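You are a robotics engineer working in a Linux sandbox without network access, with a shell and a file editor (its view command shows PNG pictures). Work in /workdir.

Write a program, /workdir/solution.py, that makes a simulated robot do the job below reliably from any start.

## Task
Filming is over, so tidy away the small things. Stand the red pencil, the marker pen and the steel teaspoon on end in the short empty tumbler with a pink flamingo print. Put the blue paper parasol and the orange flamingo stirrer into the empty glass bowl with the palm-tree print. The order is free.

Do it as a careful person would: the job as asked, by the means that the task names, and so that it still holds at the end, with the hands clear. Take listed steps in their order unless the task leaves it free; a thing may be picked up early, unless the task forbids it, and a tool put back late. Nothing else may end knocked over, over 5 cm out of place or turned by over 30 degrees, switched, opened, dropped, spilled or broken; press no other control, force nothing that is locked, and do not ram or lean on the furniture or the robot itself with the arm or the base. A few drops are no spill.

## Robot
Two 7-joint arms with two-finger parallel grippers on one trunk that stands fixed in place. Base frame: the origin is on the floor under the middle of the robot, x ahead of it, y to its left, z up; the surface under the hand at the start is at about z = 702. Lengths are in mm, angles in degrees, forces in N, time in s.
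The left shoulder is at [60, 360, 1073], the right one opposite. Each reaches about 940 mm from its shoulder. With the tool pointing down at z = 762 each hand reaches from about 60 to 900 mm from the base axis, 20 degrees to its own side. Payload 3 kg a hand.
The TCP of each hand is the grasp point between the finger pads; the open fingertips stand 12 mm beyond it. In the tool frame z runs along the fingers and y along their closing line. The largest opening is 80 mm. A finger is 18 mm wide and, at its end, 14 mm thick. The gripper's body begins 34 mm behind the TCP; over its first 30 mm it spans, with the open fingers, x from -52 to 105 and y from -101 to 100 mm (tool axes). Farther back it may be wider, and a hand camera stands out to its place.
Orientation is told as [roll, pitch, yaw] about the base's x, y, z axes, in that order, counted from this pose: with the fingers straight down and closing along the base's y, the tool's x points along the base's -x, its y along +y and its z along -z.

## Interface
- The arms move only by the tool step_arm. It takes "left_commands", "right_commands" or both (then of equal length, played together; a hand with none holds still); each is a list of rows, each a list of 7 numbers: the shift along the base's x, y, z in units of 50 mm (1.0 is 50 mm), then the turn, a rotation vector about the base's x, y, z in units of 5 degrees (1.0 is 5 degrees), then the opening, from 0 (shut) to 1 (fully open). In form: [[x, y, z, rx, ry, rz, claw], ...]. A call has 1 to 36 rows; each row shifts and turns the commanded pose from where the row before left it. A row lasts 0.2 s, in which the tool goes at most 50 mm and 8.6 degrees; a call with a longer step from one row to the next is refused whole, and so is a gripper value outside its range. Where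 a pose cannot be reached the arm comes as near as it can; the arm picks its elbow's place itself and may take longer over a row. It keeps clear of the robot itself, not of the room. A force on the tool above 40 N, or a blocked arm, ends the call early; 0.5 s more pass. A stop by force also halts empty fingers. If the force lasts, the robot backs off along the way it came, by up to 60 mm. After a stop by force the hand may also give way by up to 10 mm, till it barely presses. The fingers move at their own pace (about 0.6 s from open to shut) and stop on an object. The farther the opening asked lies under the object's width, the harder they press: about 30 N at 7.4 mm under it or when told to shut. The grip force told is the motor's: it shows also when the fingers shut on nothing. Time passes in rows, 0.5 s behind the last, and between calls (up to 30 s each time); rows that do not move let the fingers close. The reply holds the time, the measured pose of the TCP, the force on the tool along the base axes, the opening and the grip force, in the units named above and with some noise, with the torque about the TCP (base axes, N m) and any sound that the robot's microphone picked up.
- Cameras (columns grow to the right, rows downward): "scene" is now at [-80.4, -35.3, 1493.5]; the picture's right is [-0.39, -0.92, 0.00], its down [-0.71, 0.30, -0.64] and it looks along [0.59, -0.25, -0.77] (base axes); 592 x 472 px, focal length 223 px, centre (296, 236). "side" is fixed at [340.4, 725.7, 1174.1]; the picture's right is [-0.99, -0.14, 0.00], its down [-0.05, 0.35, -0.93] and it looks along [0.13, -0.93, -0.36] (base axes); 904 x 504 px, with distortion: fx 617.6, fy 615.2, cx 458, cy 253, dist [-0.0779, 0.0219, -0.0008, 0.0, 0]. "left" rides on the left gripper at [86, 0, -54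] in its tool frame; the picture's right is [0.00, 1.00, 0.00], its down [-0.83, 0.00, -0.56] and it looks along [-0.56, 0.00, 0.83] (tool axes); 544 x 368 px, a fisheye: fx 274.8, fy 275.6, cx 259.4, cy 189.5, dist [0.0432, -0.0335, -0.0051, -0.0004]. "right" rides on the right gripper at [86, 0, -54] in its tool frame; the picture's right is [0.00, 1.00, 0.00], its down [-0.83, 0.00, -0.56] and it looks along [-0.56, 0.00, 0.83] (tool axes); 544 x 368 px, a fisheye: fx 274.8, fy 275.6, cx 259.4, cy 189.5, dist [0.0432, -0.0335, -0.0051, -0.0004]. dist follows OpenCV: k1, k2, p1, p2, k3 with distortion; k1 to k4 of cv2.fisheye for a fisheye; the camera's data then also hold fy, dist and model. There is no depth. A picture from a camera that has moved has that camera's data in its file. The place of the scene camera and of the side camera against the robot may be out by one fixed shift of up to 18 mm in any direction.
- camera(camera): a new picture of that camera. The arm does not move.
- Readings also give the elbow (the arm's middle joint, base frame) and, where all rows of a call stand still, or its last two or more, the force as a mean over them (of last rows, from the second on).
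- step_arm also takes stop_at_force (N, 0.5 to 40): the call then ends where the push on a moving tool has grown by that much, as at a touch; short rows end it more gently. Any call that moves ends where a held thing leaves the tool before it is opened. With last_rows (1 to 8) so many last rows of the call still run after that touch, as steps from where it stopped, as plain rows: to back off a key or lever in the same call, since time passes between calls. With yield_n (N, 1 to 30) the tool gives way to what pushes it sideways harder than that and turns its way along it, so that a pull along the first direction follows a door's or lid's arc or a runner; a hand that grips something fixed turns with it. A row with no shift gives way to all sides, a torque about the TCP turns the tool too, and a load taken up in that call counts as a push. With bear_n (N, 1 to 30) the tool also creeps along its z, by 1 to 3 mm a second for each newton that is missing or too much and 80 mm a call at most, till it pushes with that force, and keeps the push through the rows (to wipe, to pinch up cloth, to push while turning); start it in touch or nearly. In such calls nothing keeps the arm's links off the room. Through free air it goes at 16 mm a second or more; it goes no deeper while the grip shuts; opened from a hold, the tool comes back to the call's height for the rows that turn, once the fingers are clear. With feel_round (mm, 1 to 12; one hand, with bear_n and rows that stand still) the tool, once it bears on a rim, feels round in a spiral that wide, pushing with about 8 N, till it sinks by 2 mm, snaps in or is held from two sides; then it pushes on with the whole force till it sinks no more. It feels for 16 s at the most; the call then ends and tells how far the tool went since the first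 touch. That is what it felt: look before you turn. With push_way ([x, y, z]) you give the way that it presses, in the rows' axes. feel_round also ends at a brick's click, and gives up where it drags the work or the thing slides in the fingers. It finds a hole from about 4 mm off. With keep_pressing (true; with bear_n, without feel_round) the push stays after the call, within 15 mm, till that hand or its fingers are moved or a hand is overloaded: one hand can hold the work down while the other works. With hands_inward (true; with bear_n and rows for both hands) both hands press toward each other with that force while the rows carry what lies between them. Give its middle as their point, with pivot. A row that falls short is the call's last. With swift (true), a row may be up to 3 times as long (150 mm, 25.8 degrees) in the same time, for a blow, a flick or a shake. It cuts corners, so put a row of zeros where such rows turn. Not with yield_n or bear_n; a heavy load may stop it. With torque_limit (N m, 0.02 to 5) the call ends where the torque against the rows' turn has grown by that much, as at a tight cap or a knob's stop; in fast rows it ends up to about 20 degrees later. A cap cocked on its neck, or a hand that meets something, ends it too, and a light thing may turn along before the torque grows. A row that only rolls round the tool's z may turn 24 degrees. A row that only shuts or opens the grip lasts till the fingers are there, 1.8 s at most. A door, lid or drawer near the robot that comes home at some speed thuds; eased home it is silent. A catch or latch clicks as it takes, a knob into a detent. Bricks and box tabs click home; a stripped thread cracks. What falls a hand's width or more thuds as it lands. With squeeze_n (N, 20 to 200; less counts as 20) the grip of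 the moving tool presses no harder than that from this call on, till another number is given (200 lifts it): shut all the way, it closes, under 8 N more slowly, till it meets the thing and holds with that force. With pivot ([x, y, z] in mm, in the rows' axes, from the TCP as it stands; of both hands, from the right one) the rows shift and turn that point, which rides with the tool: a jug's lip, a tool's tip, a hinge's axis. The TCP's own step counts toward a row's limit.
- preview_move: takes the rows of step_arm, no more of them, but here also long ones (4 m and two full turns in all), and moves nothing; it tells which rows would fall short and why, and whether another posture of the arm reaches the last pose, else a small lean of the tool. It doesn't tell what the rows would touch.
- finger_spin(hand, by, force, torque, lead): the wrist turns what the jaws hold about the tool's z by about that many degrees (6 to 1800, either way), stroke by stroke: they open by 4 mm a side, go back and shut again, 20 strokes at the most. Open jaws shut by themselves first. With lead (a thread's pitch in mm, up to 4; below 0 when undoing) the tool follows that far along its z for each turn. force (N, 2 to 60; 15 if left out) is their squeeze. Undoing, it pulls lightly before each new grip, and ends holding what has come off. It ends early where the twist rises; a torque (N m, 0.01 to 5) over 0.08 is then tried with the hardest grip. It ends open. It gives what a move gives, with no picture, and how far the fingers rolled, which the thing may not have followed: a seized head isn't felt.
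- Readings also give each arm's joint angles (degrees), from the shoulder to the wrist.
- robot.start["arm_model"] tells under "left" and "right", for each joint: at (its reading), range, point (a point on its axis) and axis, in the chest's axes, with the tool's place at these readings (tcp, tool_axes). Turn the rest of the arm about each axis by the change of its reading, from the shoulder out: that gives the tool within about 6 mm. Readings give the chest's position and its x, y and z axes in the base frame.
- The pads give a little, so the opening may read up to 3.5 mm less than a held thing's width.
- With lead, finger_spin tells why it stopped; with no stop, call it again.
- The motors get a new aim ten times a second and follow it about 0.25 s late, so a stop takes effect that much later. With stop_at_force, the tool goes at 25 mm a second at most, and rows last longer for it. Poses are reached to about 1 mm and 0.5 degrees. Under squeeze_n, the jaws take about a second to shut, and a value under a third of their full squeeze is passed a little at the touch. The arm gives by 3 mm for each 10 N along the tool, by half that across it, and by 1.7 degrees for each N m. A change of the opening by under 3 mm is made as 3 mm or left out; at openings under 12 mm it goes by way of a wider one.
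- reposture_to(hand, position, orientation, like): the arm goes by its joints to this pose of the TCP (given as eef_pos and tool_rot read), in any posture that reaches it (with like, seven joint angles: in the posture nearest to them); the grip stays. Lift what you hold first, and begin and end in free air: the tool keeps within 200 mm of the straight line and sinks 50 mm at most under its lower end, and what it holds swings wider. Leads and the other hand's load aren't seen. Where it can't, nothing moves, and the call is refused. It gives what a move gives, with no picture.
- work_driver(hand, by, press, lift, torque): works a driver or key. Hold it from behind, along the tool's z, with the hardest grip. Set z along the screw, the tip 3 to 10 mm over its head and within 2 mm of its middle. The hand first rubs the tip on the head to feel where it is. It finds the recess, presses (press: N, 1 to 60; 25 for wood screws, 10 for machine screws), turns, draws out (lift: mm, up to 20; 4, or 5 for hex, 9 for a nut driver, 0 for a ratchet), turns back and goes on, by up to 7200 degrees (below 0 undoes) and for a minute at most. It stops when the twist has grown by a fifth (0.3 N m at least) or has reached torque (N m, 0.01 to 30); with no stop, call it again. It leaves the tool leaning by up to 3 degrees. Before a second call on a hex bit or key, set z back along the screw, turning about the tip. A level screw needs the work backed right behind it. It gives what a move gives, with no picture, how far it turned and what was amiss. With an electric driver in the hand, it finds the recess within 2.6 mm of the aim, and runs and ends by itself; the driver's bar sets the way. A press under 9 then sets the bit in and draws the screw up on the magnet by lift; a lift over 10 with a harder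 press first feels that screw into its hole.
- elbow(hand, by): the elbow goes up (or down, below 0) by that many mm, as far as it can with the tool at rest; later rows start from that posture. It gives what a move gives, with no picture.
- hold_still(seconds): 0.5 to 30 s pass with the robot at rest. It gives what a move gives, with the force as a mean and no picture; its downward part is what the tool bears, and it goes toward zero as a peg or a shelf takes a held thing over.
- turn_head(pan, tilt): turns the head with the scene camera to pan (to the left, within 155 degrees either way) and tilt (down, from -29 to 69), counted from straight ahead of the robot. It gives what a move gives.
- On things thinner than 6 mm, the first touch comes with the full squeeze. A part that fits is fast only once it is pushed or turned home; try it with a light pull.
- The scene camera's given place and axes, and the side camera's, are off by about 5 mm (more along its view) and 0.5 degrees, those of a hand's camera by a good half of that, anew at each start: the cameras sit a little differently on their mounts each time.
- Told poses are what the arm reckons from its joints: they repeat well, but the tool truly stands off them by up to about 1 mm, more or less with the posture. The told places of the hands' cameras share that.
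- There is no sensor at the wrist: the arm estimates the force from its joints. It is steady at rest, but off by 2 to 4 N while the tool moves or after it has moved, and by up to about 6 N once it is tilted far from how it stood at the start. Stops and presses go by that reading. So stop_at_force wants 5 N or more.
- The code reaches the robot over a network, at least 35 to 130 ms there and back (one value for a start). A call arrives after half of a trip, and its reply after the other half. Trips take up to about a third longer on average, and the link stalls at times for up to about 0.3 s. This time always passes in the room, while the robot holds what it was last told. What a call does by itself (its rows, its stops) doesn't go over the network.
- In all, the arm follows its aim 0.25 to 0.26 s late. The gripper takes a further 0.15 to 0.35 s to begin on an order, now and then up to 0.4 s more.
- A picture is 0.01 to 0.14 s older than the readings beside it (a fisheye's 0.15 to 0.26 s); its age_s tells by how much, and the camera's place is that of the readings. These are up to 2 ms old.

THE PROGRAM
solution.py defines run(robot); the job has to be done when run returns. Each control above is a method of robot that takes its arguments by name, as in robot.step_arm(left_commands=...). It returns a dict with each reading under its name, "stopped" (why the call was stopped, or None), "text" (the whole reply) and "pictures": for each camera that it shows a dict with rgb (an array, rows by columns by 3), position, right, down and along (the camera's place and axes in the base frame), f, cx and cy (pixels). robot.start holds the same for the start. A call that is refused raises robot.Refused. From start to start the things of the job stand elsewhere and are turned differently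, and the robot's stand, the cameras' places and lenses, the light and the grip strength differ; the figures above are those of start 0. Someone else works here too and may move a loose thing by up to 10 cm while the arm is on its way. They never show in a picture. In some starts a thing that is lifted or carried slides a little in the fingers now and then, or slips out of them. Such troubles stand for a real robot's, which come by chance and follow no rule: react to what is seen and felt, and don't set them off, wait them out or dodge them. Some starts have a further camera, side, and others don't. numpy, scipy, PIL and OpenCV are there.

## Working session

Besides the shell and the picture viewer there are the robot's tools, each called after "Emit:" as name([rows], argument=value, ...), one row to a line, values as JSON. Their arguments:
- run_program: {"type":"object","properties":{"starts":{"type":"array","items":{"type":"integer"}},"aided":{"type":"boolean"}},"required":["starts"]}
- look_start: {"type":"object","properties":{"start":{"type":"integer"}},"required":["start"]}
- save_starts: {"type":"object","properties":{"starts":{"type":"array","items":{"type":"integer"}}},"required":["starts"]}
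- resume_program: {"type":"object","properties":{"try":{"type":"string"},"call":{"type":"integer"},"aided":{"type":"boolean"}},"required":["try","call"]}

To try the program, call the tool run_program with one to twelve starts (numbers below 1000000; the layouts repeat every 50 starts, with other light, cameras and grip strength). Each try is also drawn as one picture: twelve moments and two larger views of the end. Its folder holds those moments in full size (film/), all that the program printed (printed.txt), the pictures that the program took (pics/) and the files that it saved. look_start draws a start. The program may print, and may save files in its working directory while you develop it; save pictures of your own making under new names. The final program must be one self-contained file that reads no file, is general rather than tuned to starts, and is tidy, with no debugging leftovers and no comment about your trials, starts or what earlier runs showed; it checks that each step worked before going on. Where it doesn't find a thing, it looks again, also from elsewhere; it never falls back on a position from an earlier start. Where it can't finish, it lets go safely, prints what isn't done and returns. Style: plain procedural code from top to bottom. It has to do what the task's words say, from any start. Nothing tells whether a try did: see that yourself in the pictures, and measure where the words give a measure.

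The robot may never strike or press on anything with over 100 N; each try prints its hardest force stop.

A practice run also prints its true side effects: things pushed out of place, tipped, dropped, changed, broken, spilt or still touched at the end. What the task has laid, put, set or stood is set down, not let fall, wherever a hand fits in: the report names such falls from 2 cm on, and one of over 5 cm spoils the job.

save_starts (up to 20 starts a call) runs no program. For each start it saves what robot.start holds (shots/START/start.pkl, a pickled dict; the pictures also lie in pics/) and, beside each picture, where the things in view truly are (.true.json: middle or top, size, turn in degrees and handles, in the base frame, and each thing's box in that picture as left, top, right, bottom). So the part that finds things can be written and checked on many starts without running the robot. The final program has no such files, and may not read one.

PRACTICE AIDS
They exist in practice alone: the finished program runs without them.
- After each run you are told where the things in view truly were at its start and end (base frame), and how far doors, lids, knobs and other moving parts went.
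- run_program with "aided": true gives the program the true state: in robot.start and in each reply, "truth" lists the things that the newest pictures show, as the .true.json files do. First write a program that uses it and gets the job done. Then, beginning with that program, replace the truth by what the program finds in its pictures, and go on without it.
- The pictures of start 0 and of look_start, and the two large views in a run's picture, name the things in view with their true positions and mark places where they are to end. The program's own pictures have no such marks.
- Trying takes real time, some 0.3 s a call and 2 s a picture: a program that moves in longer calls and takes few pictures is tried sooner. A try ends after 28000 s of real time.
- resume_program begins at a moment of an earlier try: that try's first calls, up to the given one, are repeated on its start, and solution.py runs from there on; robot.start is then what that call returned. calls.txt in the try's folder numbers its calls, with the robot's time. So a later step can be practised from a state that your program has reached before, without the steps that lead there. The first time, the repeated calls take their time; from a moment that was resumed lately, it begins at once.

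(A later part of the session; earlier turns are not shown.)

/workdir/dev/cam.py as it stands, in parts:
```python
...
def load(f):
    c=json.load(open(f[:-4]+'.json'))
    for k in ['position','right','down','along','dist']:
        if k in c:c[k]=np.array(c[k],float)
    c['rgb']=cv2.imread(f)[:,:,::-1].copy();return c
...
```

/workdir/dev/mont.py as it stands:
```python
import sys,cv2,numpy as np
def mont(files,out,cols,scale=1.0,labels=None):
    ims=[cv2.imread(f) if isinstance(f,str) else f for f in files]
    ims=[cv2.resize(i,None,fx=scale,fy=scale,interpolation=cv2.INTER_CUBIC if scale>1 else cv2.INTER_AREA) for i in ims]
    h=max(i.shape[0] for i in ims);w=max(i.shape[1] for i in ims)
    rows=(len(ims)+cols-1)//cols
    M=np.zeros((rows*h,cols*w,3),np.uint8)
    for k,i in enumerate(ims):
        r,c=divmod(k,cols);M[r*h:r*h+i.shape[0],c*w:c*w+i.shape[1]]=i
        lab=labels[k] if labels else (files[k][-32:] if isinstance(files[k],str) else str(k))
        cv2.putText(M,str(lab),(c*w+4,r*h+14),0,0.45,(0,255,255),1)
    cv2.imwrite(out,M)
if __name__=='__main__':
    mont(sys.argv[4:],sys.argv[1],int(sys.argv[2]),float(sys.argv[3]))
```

Emit:
run_program(starts=[364951,352999,617244,298221,903479,258917,816654,413437,237918,797077], aided=false)

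```text
start 364951: the program ran to its end; ended at 654 s after 213 calls; force stops 0; side effects: none; picture: runs/037_start364951/film.png
truly, at the start (base frame, mm): pencil middle [579.0, 120.0, 706.0], turned -91.0 degrees; flamingo tumbler middle [645.0, -84.0, 745.0], turned 131.0 degrees; marker pen middle [437.0, 36.0, 711.0], turned -105.0 degrees; teaspoon middle [780.0, 99.0, 709.0], turned -7.0 degrees; paper cocktail parasol middle [871.0, 19.0, 830.0], turned -85.0 degrees; medium palm-print bowl middle [625.0, -275.0, 742.0], turned -85.0 degrees; flamingo stirrer middle [888.0, 29.0, 808.0], turned -89.0 degrees; palm-print tumbler middle [470.0, -350.0, 745.0], turned -90.0 degrees; small palm-print bowl middle [310.0, -180.0, 738.0], turned -90.0 degrees; small flamingo bowl middle [330.0, -340.0, 738.0], turned -90.0 degrees; spotted paper straw middle [892.0, 15.0, 825.0], turned -88.0 degrees; potted climbing plant middle [740.0, -470.0, 815.0], turned -90.0 degrees; small nursery pot middle [545.0, -520.0, 744.0], turned -90.0 degrees; tall flamingo glass middle [879.0, 20.0, 782.0], turned -90.0 degrees; left table drawer middle [405.0, -93.0, 597.0], slid to 0.0 (shut 0.0, open 300.0); big palm-print bowl middle [850.0, -206.0, 758.0], turned -90.0 degrees
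truly, at the end (base frame, mm): pencil middle [556.0, -119.0, 786.0], turned -163.0 degrees; flamingo tumbler middle [575.0, -114.0, 745.0], turned 130.0 degrees; marker pen middle [567.0, -132.0, 775.0], turned 23.0 degrees; teaspoon middle [556.0, -121.0, 770.0], turned 53.0 degrees; paper cocktail parasol middle [620.0, -275.0, 725.0], turned 26.0 degrees; medium palm-print bowl middle [625.0, -275.0, 742.0], turned -85.0 degrees; flamingo stirrer middle [590.0, -284.0, 759.0], turned -131.0 degrees; flour scoop middle [380.0, -570.0, 723.0], turned -90.0 degrees; small nursery pot middle [545.0, -520.0, 744.0], turned -90.0 degrees; wooden spoon middle [250.0, -570.0, 710.0], turned -90.0 degrees; small flamingo bowl middle [330.0, -340.0, 738.0], turned -90.0 degrees; palm-print tumbler middle [470.0, -350.0, 745.0], turned -90.0 degrees; potted tradescantia middle [316.0, -862.0, 863.0], turned -90.0 degrees; kitchen scale tare button middle [499.0, -780.0, 721.0], slid to -0.0 (shut 0.0, open 2.0)
truly, parts that move: left table drawer slides from 0 (shut) to 300 (open) mm: 0 at the start, 0 to 0 on the way, 0 at the end; kitchen scale tare button slides from 0 (shut) to 2 (open) mm: -0 at the start, -0 to -0 on the way, -0 at the end; pull-out reading board slides from 0 (shut) to 150 (open) mm: 150 at the start, 150 to 150 on the way, 150 at the end
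All put away.

start 352999: the program ran to its end; ended at 628 s after 210 calls; force stops 0; side effects: none; picture: runs/037_start352999/film.png
truly, at the start (base frame, mm): pencil middle [658.0, -11.0, 706.0], turned 53.0 degrees; flamingo tumbler middle [779.0, 122.0, 745.0], turned -60.0 degrees; marker pen middle [489.0, -55.0, 711.0], turned 14.0 degrees; teaspoon middle [666.0, 201.0, 709.0], turned -87.0 degrees; paper cocktail parasol middle [871.0, 19.0, 830.0], turned -85.0 degrees; medium palm-print bowl middle [632.0, -213.0, 742.0], turned -3.0 degrees; flamingo stirrer middle [888.0, 29.0, 808.0], turned -89.0 degrees; palm-print tumbler middle [470.0, -350.0, 745.0], turned -90.0 degrees; potted climbing plant middle [740.0, -470.0, 815.0], turned -90.0 degrees; small nursery pot middle [545.0, -520.0, 744.0], turned -90.0 degrees; big palm-print bowl middle [850.0, -206.0, 758.0], turned -90.0 degrees; small flamingo bowl middle [330.0, -340.0, 738.0], turned -90.0 degrees; spotted paper straw middle [892.0, 15.0, 825.0], turned -88.0 degrees; small palm-print bowl middle [310.0, -180.0, 738.0], turned -90.0 degrees; tall flamingo glass middle [879.0, 20.0, 782.0], turned -90.0 degrees; flamingo tumbler middle [929.0, -360.0, 745.0], turned -90.0 degrees
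truly, at the end (base frame, mm): pencil middle [804.0, 109.0, 783.0], turned 122.0 degrees; flamingo tumbler middle [781.0, 123.0, 745.0], turned -61.0 degrees; marker pen middle [784.0, 104.0, 775.0], turned 58.0 degrees; teaspoon middle [769.0, 107.0, 769.0], turned 82.0 degrees; paper cocktail parasol middle [624.0, -215.0, 725.0], turned -150.0 degrees; medium palm-print bowl middle [632.0, -213.0, 742.0], turned -3.0 degrees; flamingo stirrer middle [597.0, -213.0, 758.0], turned -177.0 degrees; flour scoop middle [380.0, -570.0, 723.0], turned -90.0 degrees; small nursery pot middle [545.0, -520.0, 744.0], turned -90.0 degrees; wooden spoon middle [250.0, -570.0, 710.0], turned -90.0 degrees; small flamingo bowl middle [330.0, -340.0, 738.0], turned -90.0 degrees; palm-print tumbler middle [470.0, -350.0, 745.0], turned -90.0 degrees; potted tradescantia middle [316.0, -862.0, 863.0], turned -90.0 degrees; kitchen scale tare button middle [499.0, -780.0, 721.0], slid to -0.0 (shut 0.0, open 2.0)
truly, parts that move: kitchen scale tare button slides from 0 (shut) to 2 (open) mm: -0 at the start, -0 to -0 on the way, -0 at the end; left table drawer slides from 0 (shut) to 300 (open) mm: 0 at the start, 0 to 0 on the way, 0 at the end; pull-out reading board slides from 0 (shut) to 150 (open) mm: 150 at the start, 150 to 150 on the way, 150 at the end
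All put away.

start 617244: the program ran to its end; ended at 659 s after 210 calls; force stops 0; side effects: none; picture: runs/037_start617244/film.png
truly, at the start (base frame, mm): pencil middle [450.0, 169.0, 706.0], turned -2.0 degrees; flamingo tumbler middle [621.0, 195.0, 745.0], turned 125.0 degrees; marker pen middle [471.0, 4.0, 711.0], turned 30.0 degrees; teaspoon middle [739.0, 82.0, 709.0], turned 103.0 degrees; paper cocktail parasol middle [871.0, 19.0, 830.0], turned -85.0 degrees; medium palm-print bowl middle [561.0, -195.0, 742.0], turned 167.0 degrees; flamingo stirrer middle [888.0, 29.0, 808.0], turned -89.0 degrees; palm-print tumbler middle [470.0, -350.0, 745.0], turned -90.0 degrees; potted climbing plant middle [740.0, -470.0, 815.0], turned -90.0 degrees; big palm-print bowl middle [850.0, -206.0, 758.0], turned -90.0 degrees; small palm-print bowl middle [310.0, -180.0, 738.0], turned -90.0 degrees; small flamingo bowl middle [330.0, -340.0, 738.0], turned -90.0 degrees; small nursery pot middle [545.0, -520.0, 744.0], turned -90.0 degrees; spotted paper straw middle [892.0, 15.0, 825.0], turned -88.0 degrees
truly, at the end (base frame, mm): pencil middle [624.0, 223.0, 786.0], turned -132.0 degrees; flamingo tumbler middle [621.0, 195.0, 745.0], turned 125.0 degrees; marker pen middle [619.0, 177.0, 775.0], turned -140.0 degrees; teaspoon middle [610.0, 184.0, 767.0], turned 58.0 degrees; paper cocktail parasol middle [563.0, -195.0, 725.0], turned -35.0 degrees; medium palm-print bowl middle [561.0, -195.0, 742.0], turned 167.0 degrees; flamingo stirrer middle [531.0, -176.0, 759.0], turned 154.0 degrees; flour scoop middle [380.0, -570.0, 723.0], turned -90.0 degrees; small nursery pot middle [545.0, -520.0, 744.0], turned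 -90.0 degrees; wooden spoon middle [250.0, -570.0, 710.0], turned -90.0 degrees; small flamingo bowl middle [330.0, -340.0, 738.0], turned -90.0 degrees; palm-print tumbler middle [470.0, -350.0, 745.0], turned -90.0 degrees; potted tradescantia middle [316.0, -862.0, 863.0], turned -90.0 degrees; kitchen scale tare button middle [499.0, -780.0, 721.0], slid to -0.0 (shut 0.0, open 2.0)
truly, parts that move: kitchen scale tare button slides from 0 (shut) to 2 (open) mm: -0 at the start, -0 to -0 on the way, -0 at the end; left table drawer slides from 0 (shut) to 300 (open) mm: 0 at the start, 0 to 0 on the way, 0 at the end; pull-out reading board slides from 0 (shut) to 150 (open) mm: 150 at the start, 150 to 150 on the way, 150 at the end
All put away.

start 298221: the program ran to its end; ended at 676 s after 216 calls; force stops 1, the hardest at 40 N; side effects: none; picture: runs/037_start298221/film.png
truly, at the start (base frame, mm): pencil middle [647.0, 122.0, 706.0], turned -24.0 degrees; flamingo tumbler middle [597.0, -85.0, 745.0], turned 171.0 degrees; marker pen middle [270.0, -62.0, 711.0], turned 174.0 degrees; teaspoon middle [677.0, 242.0, 709.0], turned 30.0 degrees; paper cocktail parasol middle [871.0, 20.0, 830.0], turned -85.0 degrees; medium palm-print bowl middle [625.0, -275.0, 742.0], turned -85.0 degrees; flamingo stirrer middle [888.0, 29.0, 808.0], turned -89.0 degrees; potted climbing plant middle [740.0, -470.0, 815.0], turned -90.0 degrees; palm-print tumbler middle [470.0, -350.0, 745.0], turned -90.0 degrees; big palm-print bowl middle [850.0, -205.0, 758.0], turned -90.0 degrees; spotted paper straw middle [892.0, 15.0, 825.0], turned -88.0 degrees; tall flamingo glass middle [879.0, 21.0, 782.0], turned -90.0 degrees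; small nursery pot middle [545.0, -520.0, 744.0], turned -90.0 degrees
truly, at the end (base frame, mm): pencil middle [600.0, -109.0, 782.0], turned -84.0 degrees; flamingo tumbler middle [597.0, -85.0, 745.0], turned 170.0 degrees; marker pen middle [615.0, -93.0, 776.0], turned -74.0 degrees; teaspoon middle [579.0, -85.0, 769.0], turned -29.0 degrees; paper cocktail parasol middle [625.0, -274.0, 725.0], turned 37.0 degrees; medium palm-print bowl middle [625.0, -275.0, 742.0], turned -85.0 degrees; flamingo stirrer middle [598.0, -271.0, 768.0], turned 125.0 degrees; flour scoop middle [380.0, -570.0, 723.0], turned -90.0 degrees; small nursery pot middle [545.0, -520.0, 744.0], turned -90.0 degrees; wooden spoon middle [250.0, -570.0, 710.0], turned -90.0 degrees; small flamingo bowl middle [330.0, -340.0, 738.0], turned -90.0 degrees; palm-print tumbler middle [470.0, -350.0, 745.0], turned -90.0 degrees; potted tradescantia middle [316.0, -862.0, 863.0], turned -90.0 degrees; kitchen scale tare button middle [499.0, -780.0, 721.0], slid to -0.0 (shut 0.0, open 2.0)
truly, parts that move: kitchen scale tare button slides from 0 (shut) to 2 (open) mm: -0 at the start, -0 to -0 on the way, -0 at the end; left table drawer slides from 0 (shut) to 300 (open) mm: 0 at the start, 0 to 0 on the way, 0 at the end; pull-out reading board slides from 0 (shut) to 150 (open) mm: 150 at the start, 150 to 150 on the way, 150 at the end
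All put away.

start 903479: the program ran to its end; ended at 634 s after 213 calls; force stops 0; side effects: none; picture: runs/037_start903479/film.png
truly, at the start (base frame, mm): pencil middle [402.0, 165.0, 706.0], turned 160.0 degrees; flamingo tumbler middle [747.0, 187.0, 745.0], turned -166.0 degrees; marker pen middle [350.0, 43.0, 711.0], turned -112.0 degrees; teaspoon middle [877.0, 259.0, 709.0], turned 95.0 degrees; paper cocktail parasol middle [871.0, 70.0, 830.0], turned -85.0 degrees; medium palm-print bowl middle [521.0, -146.0, 742.0], turned 101.0 degrees; flamingo stirrer middle [888.0, 79.0, 808.0], turned -89.0 degrees; palm-print tumbler middle [470.0, -300.0, 745.0], turned -90.0 degrees; big palm-print bowl middle [850.0, -155.0, 758.0], turned -90.0 degrees; potted climbing plant middle [740.0, -420.0, 815.0], turned -90.0 degrees; spotted paper straw middle [892.0, 65.0, 825.0], turned -88.0 degrees; small nursery pot middle [545.0, -470.0, 744.0], turned -90.0 degrees; small palm-print bowl middle [310.0, -130.0, 738.0], turned -90.0 degrees; small flamingo bowl middle [330.0, -290.0, 738.0], turned -90.0 degrees; tall flamingo glass middle [879.0, 71.0, 782.0], turned -90.0 degrees
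truly, at the end (base frame, mm): pencil middle [740.0, 164.0, 781.0], turned 68.0 degrees; flamingo tumbler middle [747.0, 187.0, 745.0], turned -165.0 degrees; marker pen middle [745.0, 205.0, 774.0], turned -127.0 degrees; teaspoon middle [751.0, 166.0, 771.0], turned 66.0 degrees; paper cocktail parasol middle [517.0, -143.0, 725.0], turned 130.0 degrees; medium palm-print bowl middle [521.0, -146.0, 742.0], turned 101.0 degrees; flamingo stirrer middle [490.0, -129.0, 758.0], turned 154.0 degrees; flour scoop middle [380.0, -520.0, 723.0], turned -90.0 degrees; small nursery pot middle [545.0, -470.0, 744.0], turned -90.0 degrees; wooden spoon middle [250.0, -520.0, 710.0], turned -90.0 degrees; potted tradescantia middle [316.0, -812.0, 863.0], turned -90.0 degrees; kitchen scale tare button middle [499.0, -730.0, 721.0], slid to -0.0 (shut 0.0, open 2.0); kitchen scale middle [585.0, -675.0, 711.0], turned -90.0 degrees; palm-print tumbler middle [470.0, -300.0, 745.0], turned -90.0 degrees; small flamingo bowl middle [330.0, -290.0, 738.0], turned -90.0 degrees
truly, parts that move: kitchen scale tare button slides from 0 (shut) to 2 (open) mm: -0 at the start, -0 to -0 on the way, -0 at the end; left table drawer slides from 0 (shut) to 300 (open) mm: 0 at the start, 0 to 0 on the way, 0 at the end; pull-out reading board slides from 0 (shut) to 150 (open) mm: 150 at the start, 150 to 150 on the way, 150 at the end
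All put away.

start 258917: the program ran to its end; ended at 599 s after 201 calls; force stops 0; side effects: none; picture: runs/037_start258917/film.png
truly, at the start (base frame, mm): pencil middle [527.0, 152.0, 706.0], turned -40.0 degrees; flamingo tumbler middle [612.0, -36.0, 745.0], turned -79.0 degrees; marker pen middle [383.0, 57.0, 711.0], turned 133.0 degrees; teaspoon middle [824.0, 85.0, 709.0], turned -41.0 degrees; paper cocktail parasol middle [871.0, -31.0, 830.0], turned -85.0 degrees; medium palm-print bowl middle [604.0, -226.0, 742.0], turned 159.0 degrees; flamingo stirrer middle [888.0, -21.0, 808.0], turned -89.0 degrees; small palm-print bowl middle [310.0, -230.0, 738.0], turned -90.0 degrees; palm-print tumbler middle [470.0, -400.0, 745.0], turned -90.0 degrees; small flamingo bowl middle [330.0, -390.0, 738.0], turned -90.0 degrees; left table drawer middle [405.0, -143.0, 597.0], slid to 0.0 (shut 0.0, open 300.0); big palm-print bowl middle [850.0, -256.0, 758.0], turned -90.0 degrees
truly, at the end (base frame, mm): pencil middle [605.0, -10.0, 784.0], turned -47.0 degrees; flamingo tumbler middle [612.0, -36.0, 745.0], turned -79.0 degrees; marker pen middle [601.0, -54.0, 776.0], turned 23.0 degrees; teaspoon middle [594.0, -41.0, 769.0], turned 44.0 degrees; paper cocktail parasol middle [607.0, -230.0, 725.0], turned -51.0 degrees; medium palm-print bowl middle [604.0, -226.0, 742.0], turned 159.0 degrees; flamingo stirrer middle [574.0, -207.0, 759.0], turned 150.0 degrees; flour scoop middle [380.0, -620.0, 723.0], turned -90.0 degrees; small nursery pot middle [545.0, -570.0, 744.0], turned -90.0 degrees; small flamingo bowl middle [330.0, -390.0, 738.0], turned -90.0 degrees; palm-print tumbler middle [470.0, -400.0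, 745.0], turned -90.0 degrees; wooden spoon middle [250.0, -620.0, 710.0], turned -90.0 degrees; potted climbing plant middle [740.0, -520.0, 815.0], turned -90.0 degrees
truly, parts that move: left table drawer slides from 0 (shut) to 300 (open) mm: 0 at the start, 0 to 0 on the way, 0 at the end; pull-out reading board slides from 0 (shut) to 150 (open) mm: 150 at the start, 150 to 150 on the way, 150 at the end
All put away.

start 816654: the program ran to its end; ended at 993 s after 339 calls; force stops 0; side effects: parasol was dropped, not set down; picture: runs/037_start816654/film.png
truly, at the start (base frame, mm): pencil middle [357.0, 171.0, 706.0], turned -171.0 degrees; flamingo tumbler middle [606.0, -111.0, 745.0], turned 13.0 degrees; marker pen middle [457.0, -12.0, 711.0], turned 36.0 degrees; teaspoon middle [889.0, 168.0, 709.0], turned 51.0 degrees; paper cocktail parasol middle [871.0, 20.0, 830.0], turned -85.0 degrees; medium palm-print bowl middle [625.0, -275.0, 742.0], turned -85.0 degrees; flamingo stirrer middle [888.0, 29.0, 808.0], turned -89.0 degrees; potted climbing plant middle [740.0, -470.0, 815.0], turned -90.0 degrees; palm-print tumbler middle [470.0, -350.0, 745.0], turned -90.0 degrees; small nursery pot middle [545.0, -520.0, 744.0], turned -90.0 degrees; big palm-print bowl middle [850.0, -205.0, 758.0], turned -90.0 degrees; small flamingo bowl middle [330.0, -340.0, 738.0], turned -90.0 degrees; flamingo tumbler middle [929.0, -360.0, 745.0], turned -90.0 degrees; small palm-print bowl middle [310.0, -180.0, 738.0], turned -90.0 degrees
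truly, at the end (base frame, mm): pencil middle [581.0, -124.0, 787.0], turned 61.0 degrees; flamingo tumbler middle [607.0, -111.0, 745.0], turned 13.0 degrees; marker pen middle [613.0, -92.0, 774.0], turned 118.0 degrees; teaspoon middle [597.0, -126.0, 769.0], turned 84.0 degrees; paper cocktail parasol middle [875.0, -105.0, 720.0], turned -134.0 degrees; medium palm-print bowl middle [625.0, -275.0, 742.0], turned -85.0 degrees; flamingo stirrer middle [595.0, -256.0, 759.0], turned 151.0 degrees; flour scoop middle [380.0, -570.0, 723.0], turned -90.0 degrees; small nursery pot middle [545.0, -520.0, 744.0], turned -90.0 degrees; wooden spoon middle [250.0, -570.0, 710.0], turned -90.0 degrees; small flamingo bowl middle [330.0, -340.0, 738.0], turned -90.0 degrees; palm-print tumbler middle [470.0, -350.0, 745.0], turned -90.0 degrees; potted tradescantia middle [316.0, -862.0, 863.0], turned -90.0 degrees; kitchen scale tare button middle [499.0, -780.0, 721.0], slid to -0.0 (shut 0.0, open 2.0)
truly, parts that move: kitchen scale tare button slides from 0 (shut) to 2 (open) mm: -0 at the start, -0 to -0 on the way, -0 at the end; left table drawer slides from 0 (shut) to 300 (open) mm: 0 at the start, 0 to 0 on the way, 0 at the end; pull-out reading board slides from 0 (shut) to 150 (open) mm: 150 at the start, 150 to 150 on the way, 150 at the end
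Not done: the parasol is not seen in the bowl

start 413437: the program ran to its end; ended at 592 s after 192 calls; force stops 0; side effects: none; picture: runs/037_start413437/film.png
truly, at the start (base frame, mm): pencil middle [378.0, 198.0, 706.0], turned -165.0 degrees; flamingo tumbler middle [673.0, 137.0, 745.0], turned 11.0 degrees; marker pen middle [519.0, 50.0, 711.0], turned 156.0 degrees; teaspoon middle [811.0, 135.0, 709.0], turned 122.0 degrees; paper cocktail parasol middle [871.0, 19.0, 830.0], turned -85.0 degrees; medium palm-print bowl middle [589.0, -197.0, 742.0], turned 86.0 degrees; flamingo stirrer middle [888.0, 29.0, 808.0], turned -89.0 degrees; palm-print tumbler middle [470.0, -350.0, 745.0], turned -90.0 degrees; potted climbing plant middle [740.0, -470.0, 815.0], turned -90.0 degrees; big palm-print bowl middle [850.0, -206.0, 758.0], turned -90.0 degrees; small nursery pot middle [545.0, -520.0, 744.0], turned -90.0 degrees; spotted paper straw middle [892.0, 15.0, 825.0], turned -88.0 degrees; small flamingo bowl middle [330.0, -340.0, 738.0], turned -90.0 degrees; flamingo tumbler middle [929.0, -360.0, 745.0], turned -90.0 degrees; small palm-print bowl middle [310.0, -180.0, 738.0], turned -90.0 degrees; tall flamingo glass middle [879.0, 20.0, 782.0], turned -90.0 degrees
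truly, at the end (base frame, mm): pencil middle [660.0, 125.0, 792.0], turned 99.0 degrees; flamingo tumbler middle [673.0, 137.0, 745.0], turned 11.0 degrees; marker pen middle [677.0, 116.0, 775.0], turned 54.0 degrees; teaspoon middle [665.0, 123.0, 767.0], turned 71.0 degrees; paper cocktail parasol middle [587.0, -193.0, 725.0], turned -36.0 degrees; medium palm-print bowl middle [589.0, -197.0, 742.0], turned 86.0 degrees; flamingo stirrer middle [553.0, -191.0, 759.0], turned 165.0 degrees; flour scoop middle [380.0, -570.0, 723.0], turned -90.0 degrees; small nursery pot middle [545.0, -520.0, 744.0], turned -90.0 degrees; wooden spoon middle [250.0, -570.0, 710.0], turned -90.0 degrees; small flamingo bowl middle [330.0, -340.0, 738.0], turned -90.0 degrees; palm-print tumbler middle [470.0, -350.0, 745.0], turned -90.0 degrees; potted tradescantia middle [316.0, -862.0, 863.0], turned -90.0 degrees; kitchen scale tare button middle [499.0, -780.0, 721.0], slid to -0.0 (shut 0.0, open 2.0)
truly, parts that move: kitchen scale tare button slides from 0 (shut) to 2 (open) mm: -0 at the start, -0 to -0 on the way, -0 at the end; left table drawer slides from 0 (shut) to 300 (open) mm: 0 at the start, 0 to 0 on the way, 0 at the end; pull-out reading board slides from 0 (shut) to 150 (open) mm: 150 at the start, 150 to 150 on the way, 150 at the end
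All put away.

start 237918: the program ran to its end; ended at 612 s after 200 calls; force stops 0; side effects: none; picture: runs/037_start237918/film.png
truly, at the start (base frame, mm): pencil middle [371.0, 194.0, 706.0], turned 42.0 degrees; flamingo tumbler middle [728.0, -68.0, 745.0], turned 79.0 degrees; marker pen middle [479.0, 124.0, 711.0], turned -80.0 degrees; teaspoon middle [766.0, 146.0, 709.0], turned 115.0 degrees; paper cocktail parasol middle [871.0, -31.0, 830.0], turned -85.0 degrees; medium palm-print bowl middle [518.0, -231.0, 742.0], turned -170.0 degrees; flamingo stirrer middle [888.0, -21.0, 808.0], turned -89.0 degrees; palm-print tumbler middle [470.0, -400.0, 745.0], turned -90.0 degrees; small palm-print bowl middle [310.0, -230.0, 738.0], turned -90.0 degrees; small flamingo bowl middle [330.0, -390.0, 738.0], turned -90.0 degrees; big palm-print bowl middle [850.0, -256.0, 758.0], turned -90.0 degrees; potted climbing plant middle [740.0, -520.0, 815.0], turned -90.0 degrees; small nursery pot middle [545.0, -570.0, 744.0], turned -90.0 degrees; spotted paper straw middle [892.0, -35.0, 825.0], turned -88.0 degrees
truly, at the end (base frame, mm): pencil middle [739.0, -64.0, 790.0], turned 17.0 degrees; flamingo tumbler middle [728.0, -68.0, 745.0], turned 79.0 degrees; marker pen middle [744.0, -82.0, 777.0], turned -92.0 degrees; teaspoon middle [733.0, -83.0, 768.0], turned 105.0 degrees; paper cocktail parasol middle [519.0, -226.0, 725.0], turned -65.0 degrees; medium palm-print bowl middle [518.0, -231.0, 742.0], turned -170.0 degrees; flamingo stirrer middle [487.0, -214.0, 760.0], turned 152.0 degrees; flour scoop middle [380.0, -620.0, 723.0], turned -90.0 degrees; small nursery pot middle [545.0, -570.0, 744.0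], turned -90.0 degrees; small flamingo bowl middle [330.0, -390.0, 738.0], turned -90.0 degrees; palm-print tumbler middle [470.0, -400.0, 745.0], turned -90.0 degrees; wooden spoon middle [250.0, -620.0, 710.0], turned -90.0 degrees; potted climbing plant middle [740.0, -520.0, 815.0], turned -90.0 degrees
truly, parts that move: left table drawer slides from 0 (shut) to 300 (open) mm: 0 at the start, 0 to 0 on the way, 0 at the end; pull-out reading board slides from 0 (shut) to 150 (open) mm: 150 at the start, 150 to 150 on the way, 150 at the end
All put away.

start 797077: the program ran to its end; ended at 579 s after 197 calls; force stops 1, the hardest at 40 N; side effects: none; picture: runs/037_start797077/film.png
truly, at the start (base frame, mm): pencil middle [319.0, 63.0, 706.0], turned 143.0 degrees; flamingo tumbler middle [630.0, 82.0, 745.0], turned -70.0 degrees; marker pen middle [547.0, 2.0, 711.0], turned -173.0 degrees; teaspoon middle [794.0, 202.0, 709.0], turned -159.0 degrees; paper cocktail parasol middle [871.0, 19.0, 830.0], turned -85.0 degrees; medium palm-print bowl middle [595.0, -166.0, 742.0], turned -47.0 degrees; flamingo stirrer middle [888.0, 29.0, 808.0], turned -89.0 degrees; potted climbing plant middle [740.0, -470.0, 815.0], turned -90.0 degrees; palm-print tumbler middle [470.0, -350.0, 745.0], turned -90.0 degrees; big palm-print bowl middle [850.0, -206.0, 758.0], turned -90.0 degrees; small nursery pot middle [545.0, -520.0, 744.0], turned -90.0 degrees; flamingo tumbler middle [929.0, -360.0, 745.0], turned -90.0 degrees; small flamingo bowl middle [330.0, -340.0, 738.0], turned -90.0 degrees; spotted paper straw middle [892.0, 15.0, 825.0], turned -88.0 degrees; small palm-print bowl middle [310.0, -180.0, 738.0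], turned -90.0 degrees
truly, at the end (base frame, mm): pencil middle [617.0, 74.0, 792.0], turned 89.0 degrees; flamingo tumbler middle [630.0, 82.0, 745.0], turned -70.0 degrees; marker pen middle [624.0, 67.0, 774.0], turned -146.0 degrees; teaspoon middle [613.0, 75.0, 769.0], turned 49.0 degrees; paper cocktail parasol middle [592.0, -181.0, 750.0], turned 1.0 degrees; medium palm-print bowl middle [595.0, -166.0, 742.0], turned -47.0 degrees; flamingo stirrer middle [564.0, -150.0, 760.0], turned 150.0 degrees; flour scoop middle [380.0, -570.0, 723.0], turned -90.0 degrees; small nursery pot middle [545.0, -520.0, 744.0], turned -90.0 degrees; wooden spoon middle [250.0, -570.0, 710.0], turned -90.0 degrees; small flamingo bowl middle [330.0, -340.0, 738.0], turned -90.0 degrees; palm-print tumbler middle [470.0, -350.0, 745.0], turned -90.0 degrees; potted tradescantia middle [316.0, -862.0, 863.0], turned -90.0 degrees; kitchen scale tare button middle [499.0, -780.0, 721.0], slid to -0.0 (shut 0.0, open 2.0)
truly, parts that move: kitchen scale tare button slides from 0 (shut) to 2 (open) mm: -0 at the start, -0 to -0 on the way, -0 at the end; left table drawer slides from 0 (shut) to 300 (open) mm: 0 at the start, 0 to 0 on the way, 0 at the end; pull-out reading board slides from 0 (shut) to 150 (open) mm: 150 at the start, 150 to 150 on the way, 150 at the end
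All put away.
```

```bash
cd /workdir; awk '$2>105 && $2<260' runs/037_start816654/calls.txt | awk '{printf "%s:%s%s ", $1,$2,substr($4,1,1)}' | fold -w 200; echo; python3 - <<'E'
import glob,json,os,sys
sys.path.insert(0,'dev')
from mont import mont
fs=sorted(f for f in glob.glob('runs/037_start816654/pics/*.png') if not os.path.basename(f).startswith('000'))
for f in fs[14:26]:
    d=json.load(open(f[:-4]+'.json'));print(os.path.basename(f),[round(x) for x in d['position']],end='; ')
mont(fs[15:21],'view/m.png',3,0.8)
E
```

```text
31:108.8s 32:108.8c 33:112.7s 34:112.8c 35:130.9s 36:133.3s 37:133.4c 38:134.7s 39:137.2s 40:139.2s 41:140.4s 42:142.1s 43:144.3s 44:151.1s 45:157.7s 46:157.7c 47:163.8s 48:163.9c 49:167.8s 50:167.8c 
51:176.6s 52:178.7s 53:178.8c 54:191.9s 55:197.1s 56:197.2c 57:203.9s 58:204.0c 59:211.2s 60:211.3c 61:220.9s 62:221.0c 63:222.3s 64:224.7s 65:226.5s 66:228.5s 67:230.4s 68:232.0s 69:234.6s 70:242.1s 
71:248.2s 72:248.2c 73:248.4c 74:249.9s 75:250.9s 76:255.5s 77:255.5c 78:257.6s 79:259.9s 
045_left.png [768, -135, 1010]; 049_left.png [723, -15, 948]; 060_right.png [713, -146, 919]; 063_right.png [746, 68, 939]; 065_right.png [853, -96, 919]; 069_right.png [609, -35, 850]; 073_left.png [714, 48, 1027]; 076_left.png [789, 225, 987]; 078_left.png [802, -104, 1027]; 081_left.png [829, 168, 829]; 093_right.png [551, -544, 1096]; 094_left.png [616, -266, 976]; 
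```

View /workdir/view/m.png

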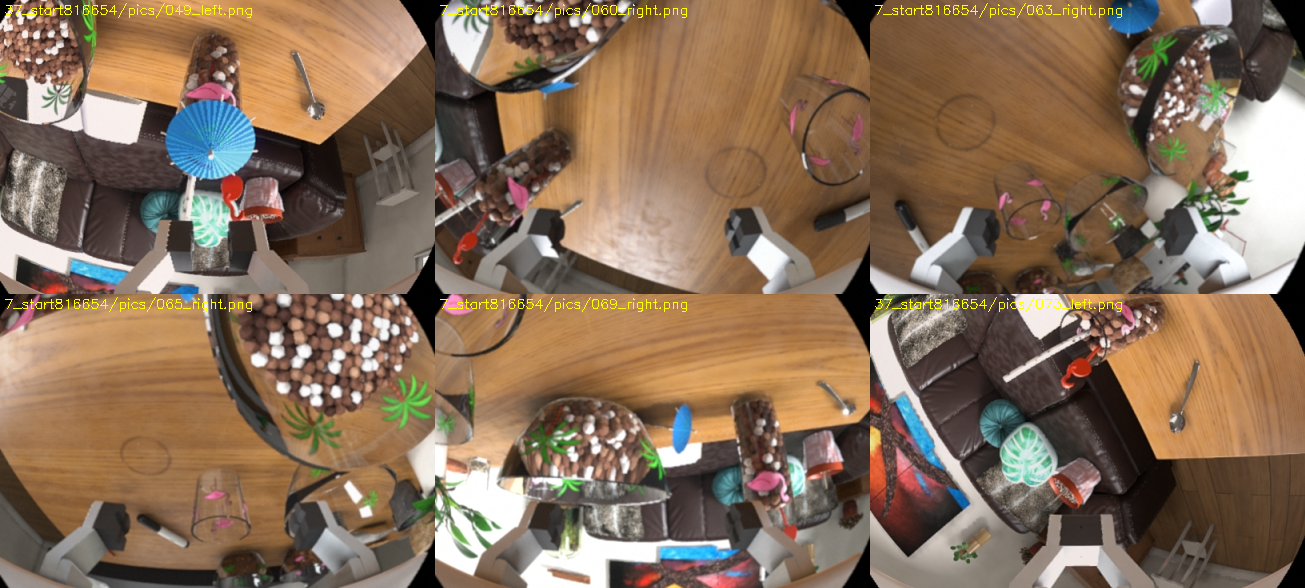

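```bash
cd /workdir && for f in runs/0[123]*/notes.txt; do awk -v f=$(echo $f | cut -d/ -f2) '/ grip /{g=$1} /LOST/{k=$3; $2=""; l=$0; w=1; dt=$1-g} w&&$2=="rec"&&$3==k{ $1="";$2="";$3=""; print f, "dt",dt, l, "->", $0; w=0}' $f; done | grep "parasol\|stirrer" | cut -c1-170; ls runs/0[123]*/notes.txt | wc -l
```

```text
015_start11 dt 10 141  parasol [774. -44. 964.] ->    tab 0.46 [704. -63. 694.] [ 0. -0.66 0.75]
015_start11 dt 14 430  stirrer [ 618. -181. 1019.] ->    bow 0.03 tab 0.82 [730. -86. 705.] [-0.23 0.97 0. ]
015_start11 dt 1 492  stirrer [718. -54. 730.] ->    tab 0.72 [741. -93. 705.] [-0.53 0.85 0. ]
015_start11 dt 1 585  stirrer [709. -59. 731.] ->    tab 0.76 [752. -77. 705.] [-0.92 0.38 0. ]
015_start11 dt 4 1321  stirrer [680. -74. 891.] ->    tab 0.81 [751. -60. 705.] [-0.99 0.14 0. ]
015_start12 dt 11 155  parasol [693. -10. 956.] ->    tab 0.39 [693. 9. 712.] [-0.03 0.92 0.4 ]
015_start12 dt 15 292  stirrer [ 486. -134. 1033.] ->    bow 0.67 tab 0.41 [ 568. -147. 762.] [ 0.83 -0.19 0.53]
015_start13 dt 13 158  parasol [ 675. -169. 953.] ->    tab 0.44 [ 692. -170. 723.] [0.92 0.24 0.32]
015_start13 dt 13 323  stirrer [ 568. -220. 1045.] ->    bow 0.14 tab 0.30 [ 700. -196. 705.] [-0.92 0.4 0. ]
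015_start15 dt 11 158  parasol [ 687. -136. 965.] ->    tab 0.62 [ 695. -165. 722.] [-0.34 0.86 0.37]
015_start15 dt 13 273  stirrer [ 625. -208. 1035.] ->    bow 0.80 tab 0.43 [ 597. -185. 772.] [-0.69 0.42 0.59]
017_start3 dt 11 664  stirrer [478. 36. 722.] ->    tab 0.91 [544. -1. 705.] [-0.87 0.49 0. ]
018_start16 dt 13 151  parasol [630. -67. 954.] ->    tab 0.52 [618. -49. 722.] [0.36 0.87 0.33]
018_start16 dt 13 384  stirrer [ 572. -160. 1059.] ->    bow 0.07 tab 0.85 [ 684. -263. 705.] [-0.87 -0.49 0. ]
018_start17 dt 9 151  parasol [768. -67. 951.] ->    tab 0.71 [758. -67. 721.] [-0.92 0.18 0.34]
018_start17 dt 18 450  stirrer [ 671. -171. 1153.] ->    tab 0.83 [ 608. -231. 705.] [ 0.97 -0.23 0. ]
018_start17 dt 5 500  stirrer [ 587. -240. 928.] ->    bow 0.01 tab 0.85 [ 685. -143. 705.] [ 0.63 -0.78 0. ]
018_start18 dt 10 159  stirrer [ 8.390e+02 -1.000e+00 1.097e+03] ->    tum 0.04 tab 0.58 tab 0.48 [936. -34. 705.] [0.8 0.6 0. ]
018_start18 dt 10 323  parasol [667. -27. 862.] ->    tab 0.65 [630. -34. 721.] [-0.65 -0.67 0.36]
018_start19 dt 11 150  parasol [721. -31. 983.] ->    tab 0.56 [640. -54. 723.] [ 0.86 -0.37 0.34]
018_start19 dt 13 307  stirrer [ 831. 70. 1194.] ->    tab 0.74 [879. 18. 705.] [-0.78 -0.62 0. ]
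018_start20 dt 10 166  parasol [729. -89. 957.] ->    tab 0.56 [ 823. -161. 924.] [ 0.15 -0.03 -0.99]
018_start20 dt 14 281  stirrer [ 504. -207. 1041.] ->    bow 0.79 tab 0.57 [ 545. -165. 764.] [ 0.86 -0.08 0.5 ]
018_start21 dt 11 150  parasol [ 681. -177. 935.] ->    tab 0.60 [678. -90. 747.] [ 0.17 -0.5 -0.85]
018_start21 dt 15 302  stirrer [ 710. -119. 1145.] ->    bow 0.77 tab 0.42 [ 694. -238. 788.] [0.43 0.45 0.78]
021_start513 dt 10 157  parasol [ 635. -189. 946.] ->    bow 0.65 [ 613. -190. 755.] [0.39 0.12 0.91]
024_start1523 dt 6 146  parasol [ 681. -175. 971.] ->    tab 0.50 [ 628. -151. 722.] [ 0.9 -0.25 0.34]
028_start2123 dt 22 164  parasol [ 601. -253. 809.] ->    bow 0.65 [ 622. -280. 727.] [-0.71 0.61 0.34]
030_start1421 dt 10 154  parasol [ 599. -253. 920.] ->    bow 0.31 [ 605. -269. 751.] [-0.28 0.46 -0.84]
032_start3830 dt 7 147  parasol [726. -44. 933.] ->    tab 0.63 [733. -60. 722.] [-0.88 0.31 0.35]
034_start48 dt 27 178  parasol [ 618. -128. 786.] ->    bow 0.45 [ 604. -172. 726.] [0.18 0.92 0.35]
101
```

```bash
cd /workdir && cmp solution.py dev/final_c.py && echo same && wc -l solution.py && python3 -m py_compile solution.py && echo compiles && grep -nE "truth|open\(|pickle|imwrite|imread|debug|DEBUG" solution.py | head
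```

```text
same
1528 solution.py
compiles
```

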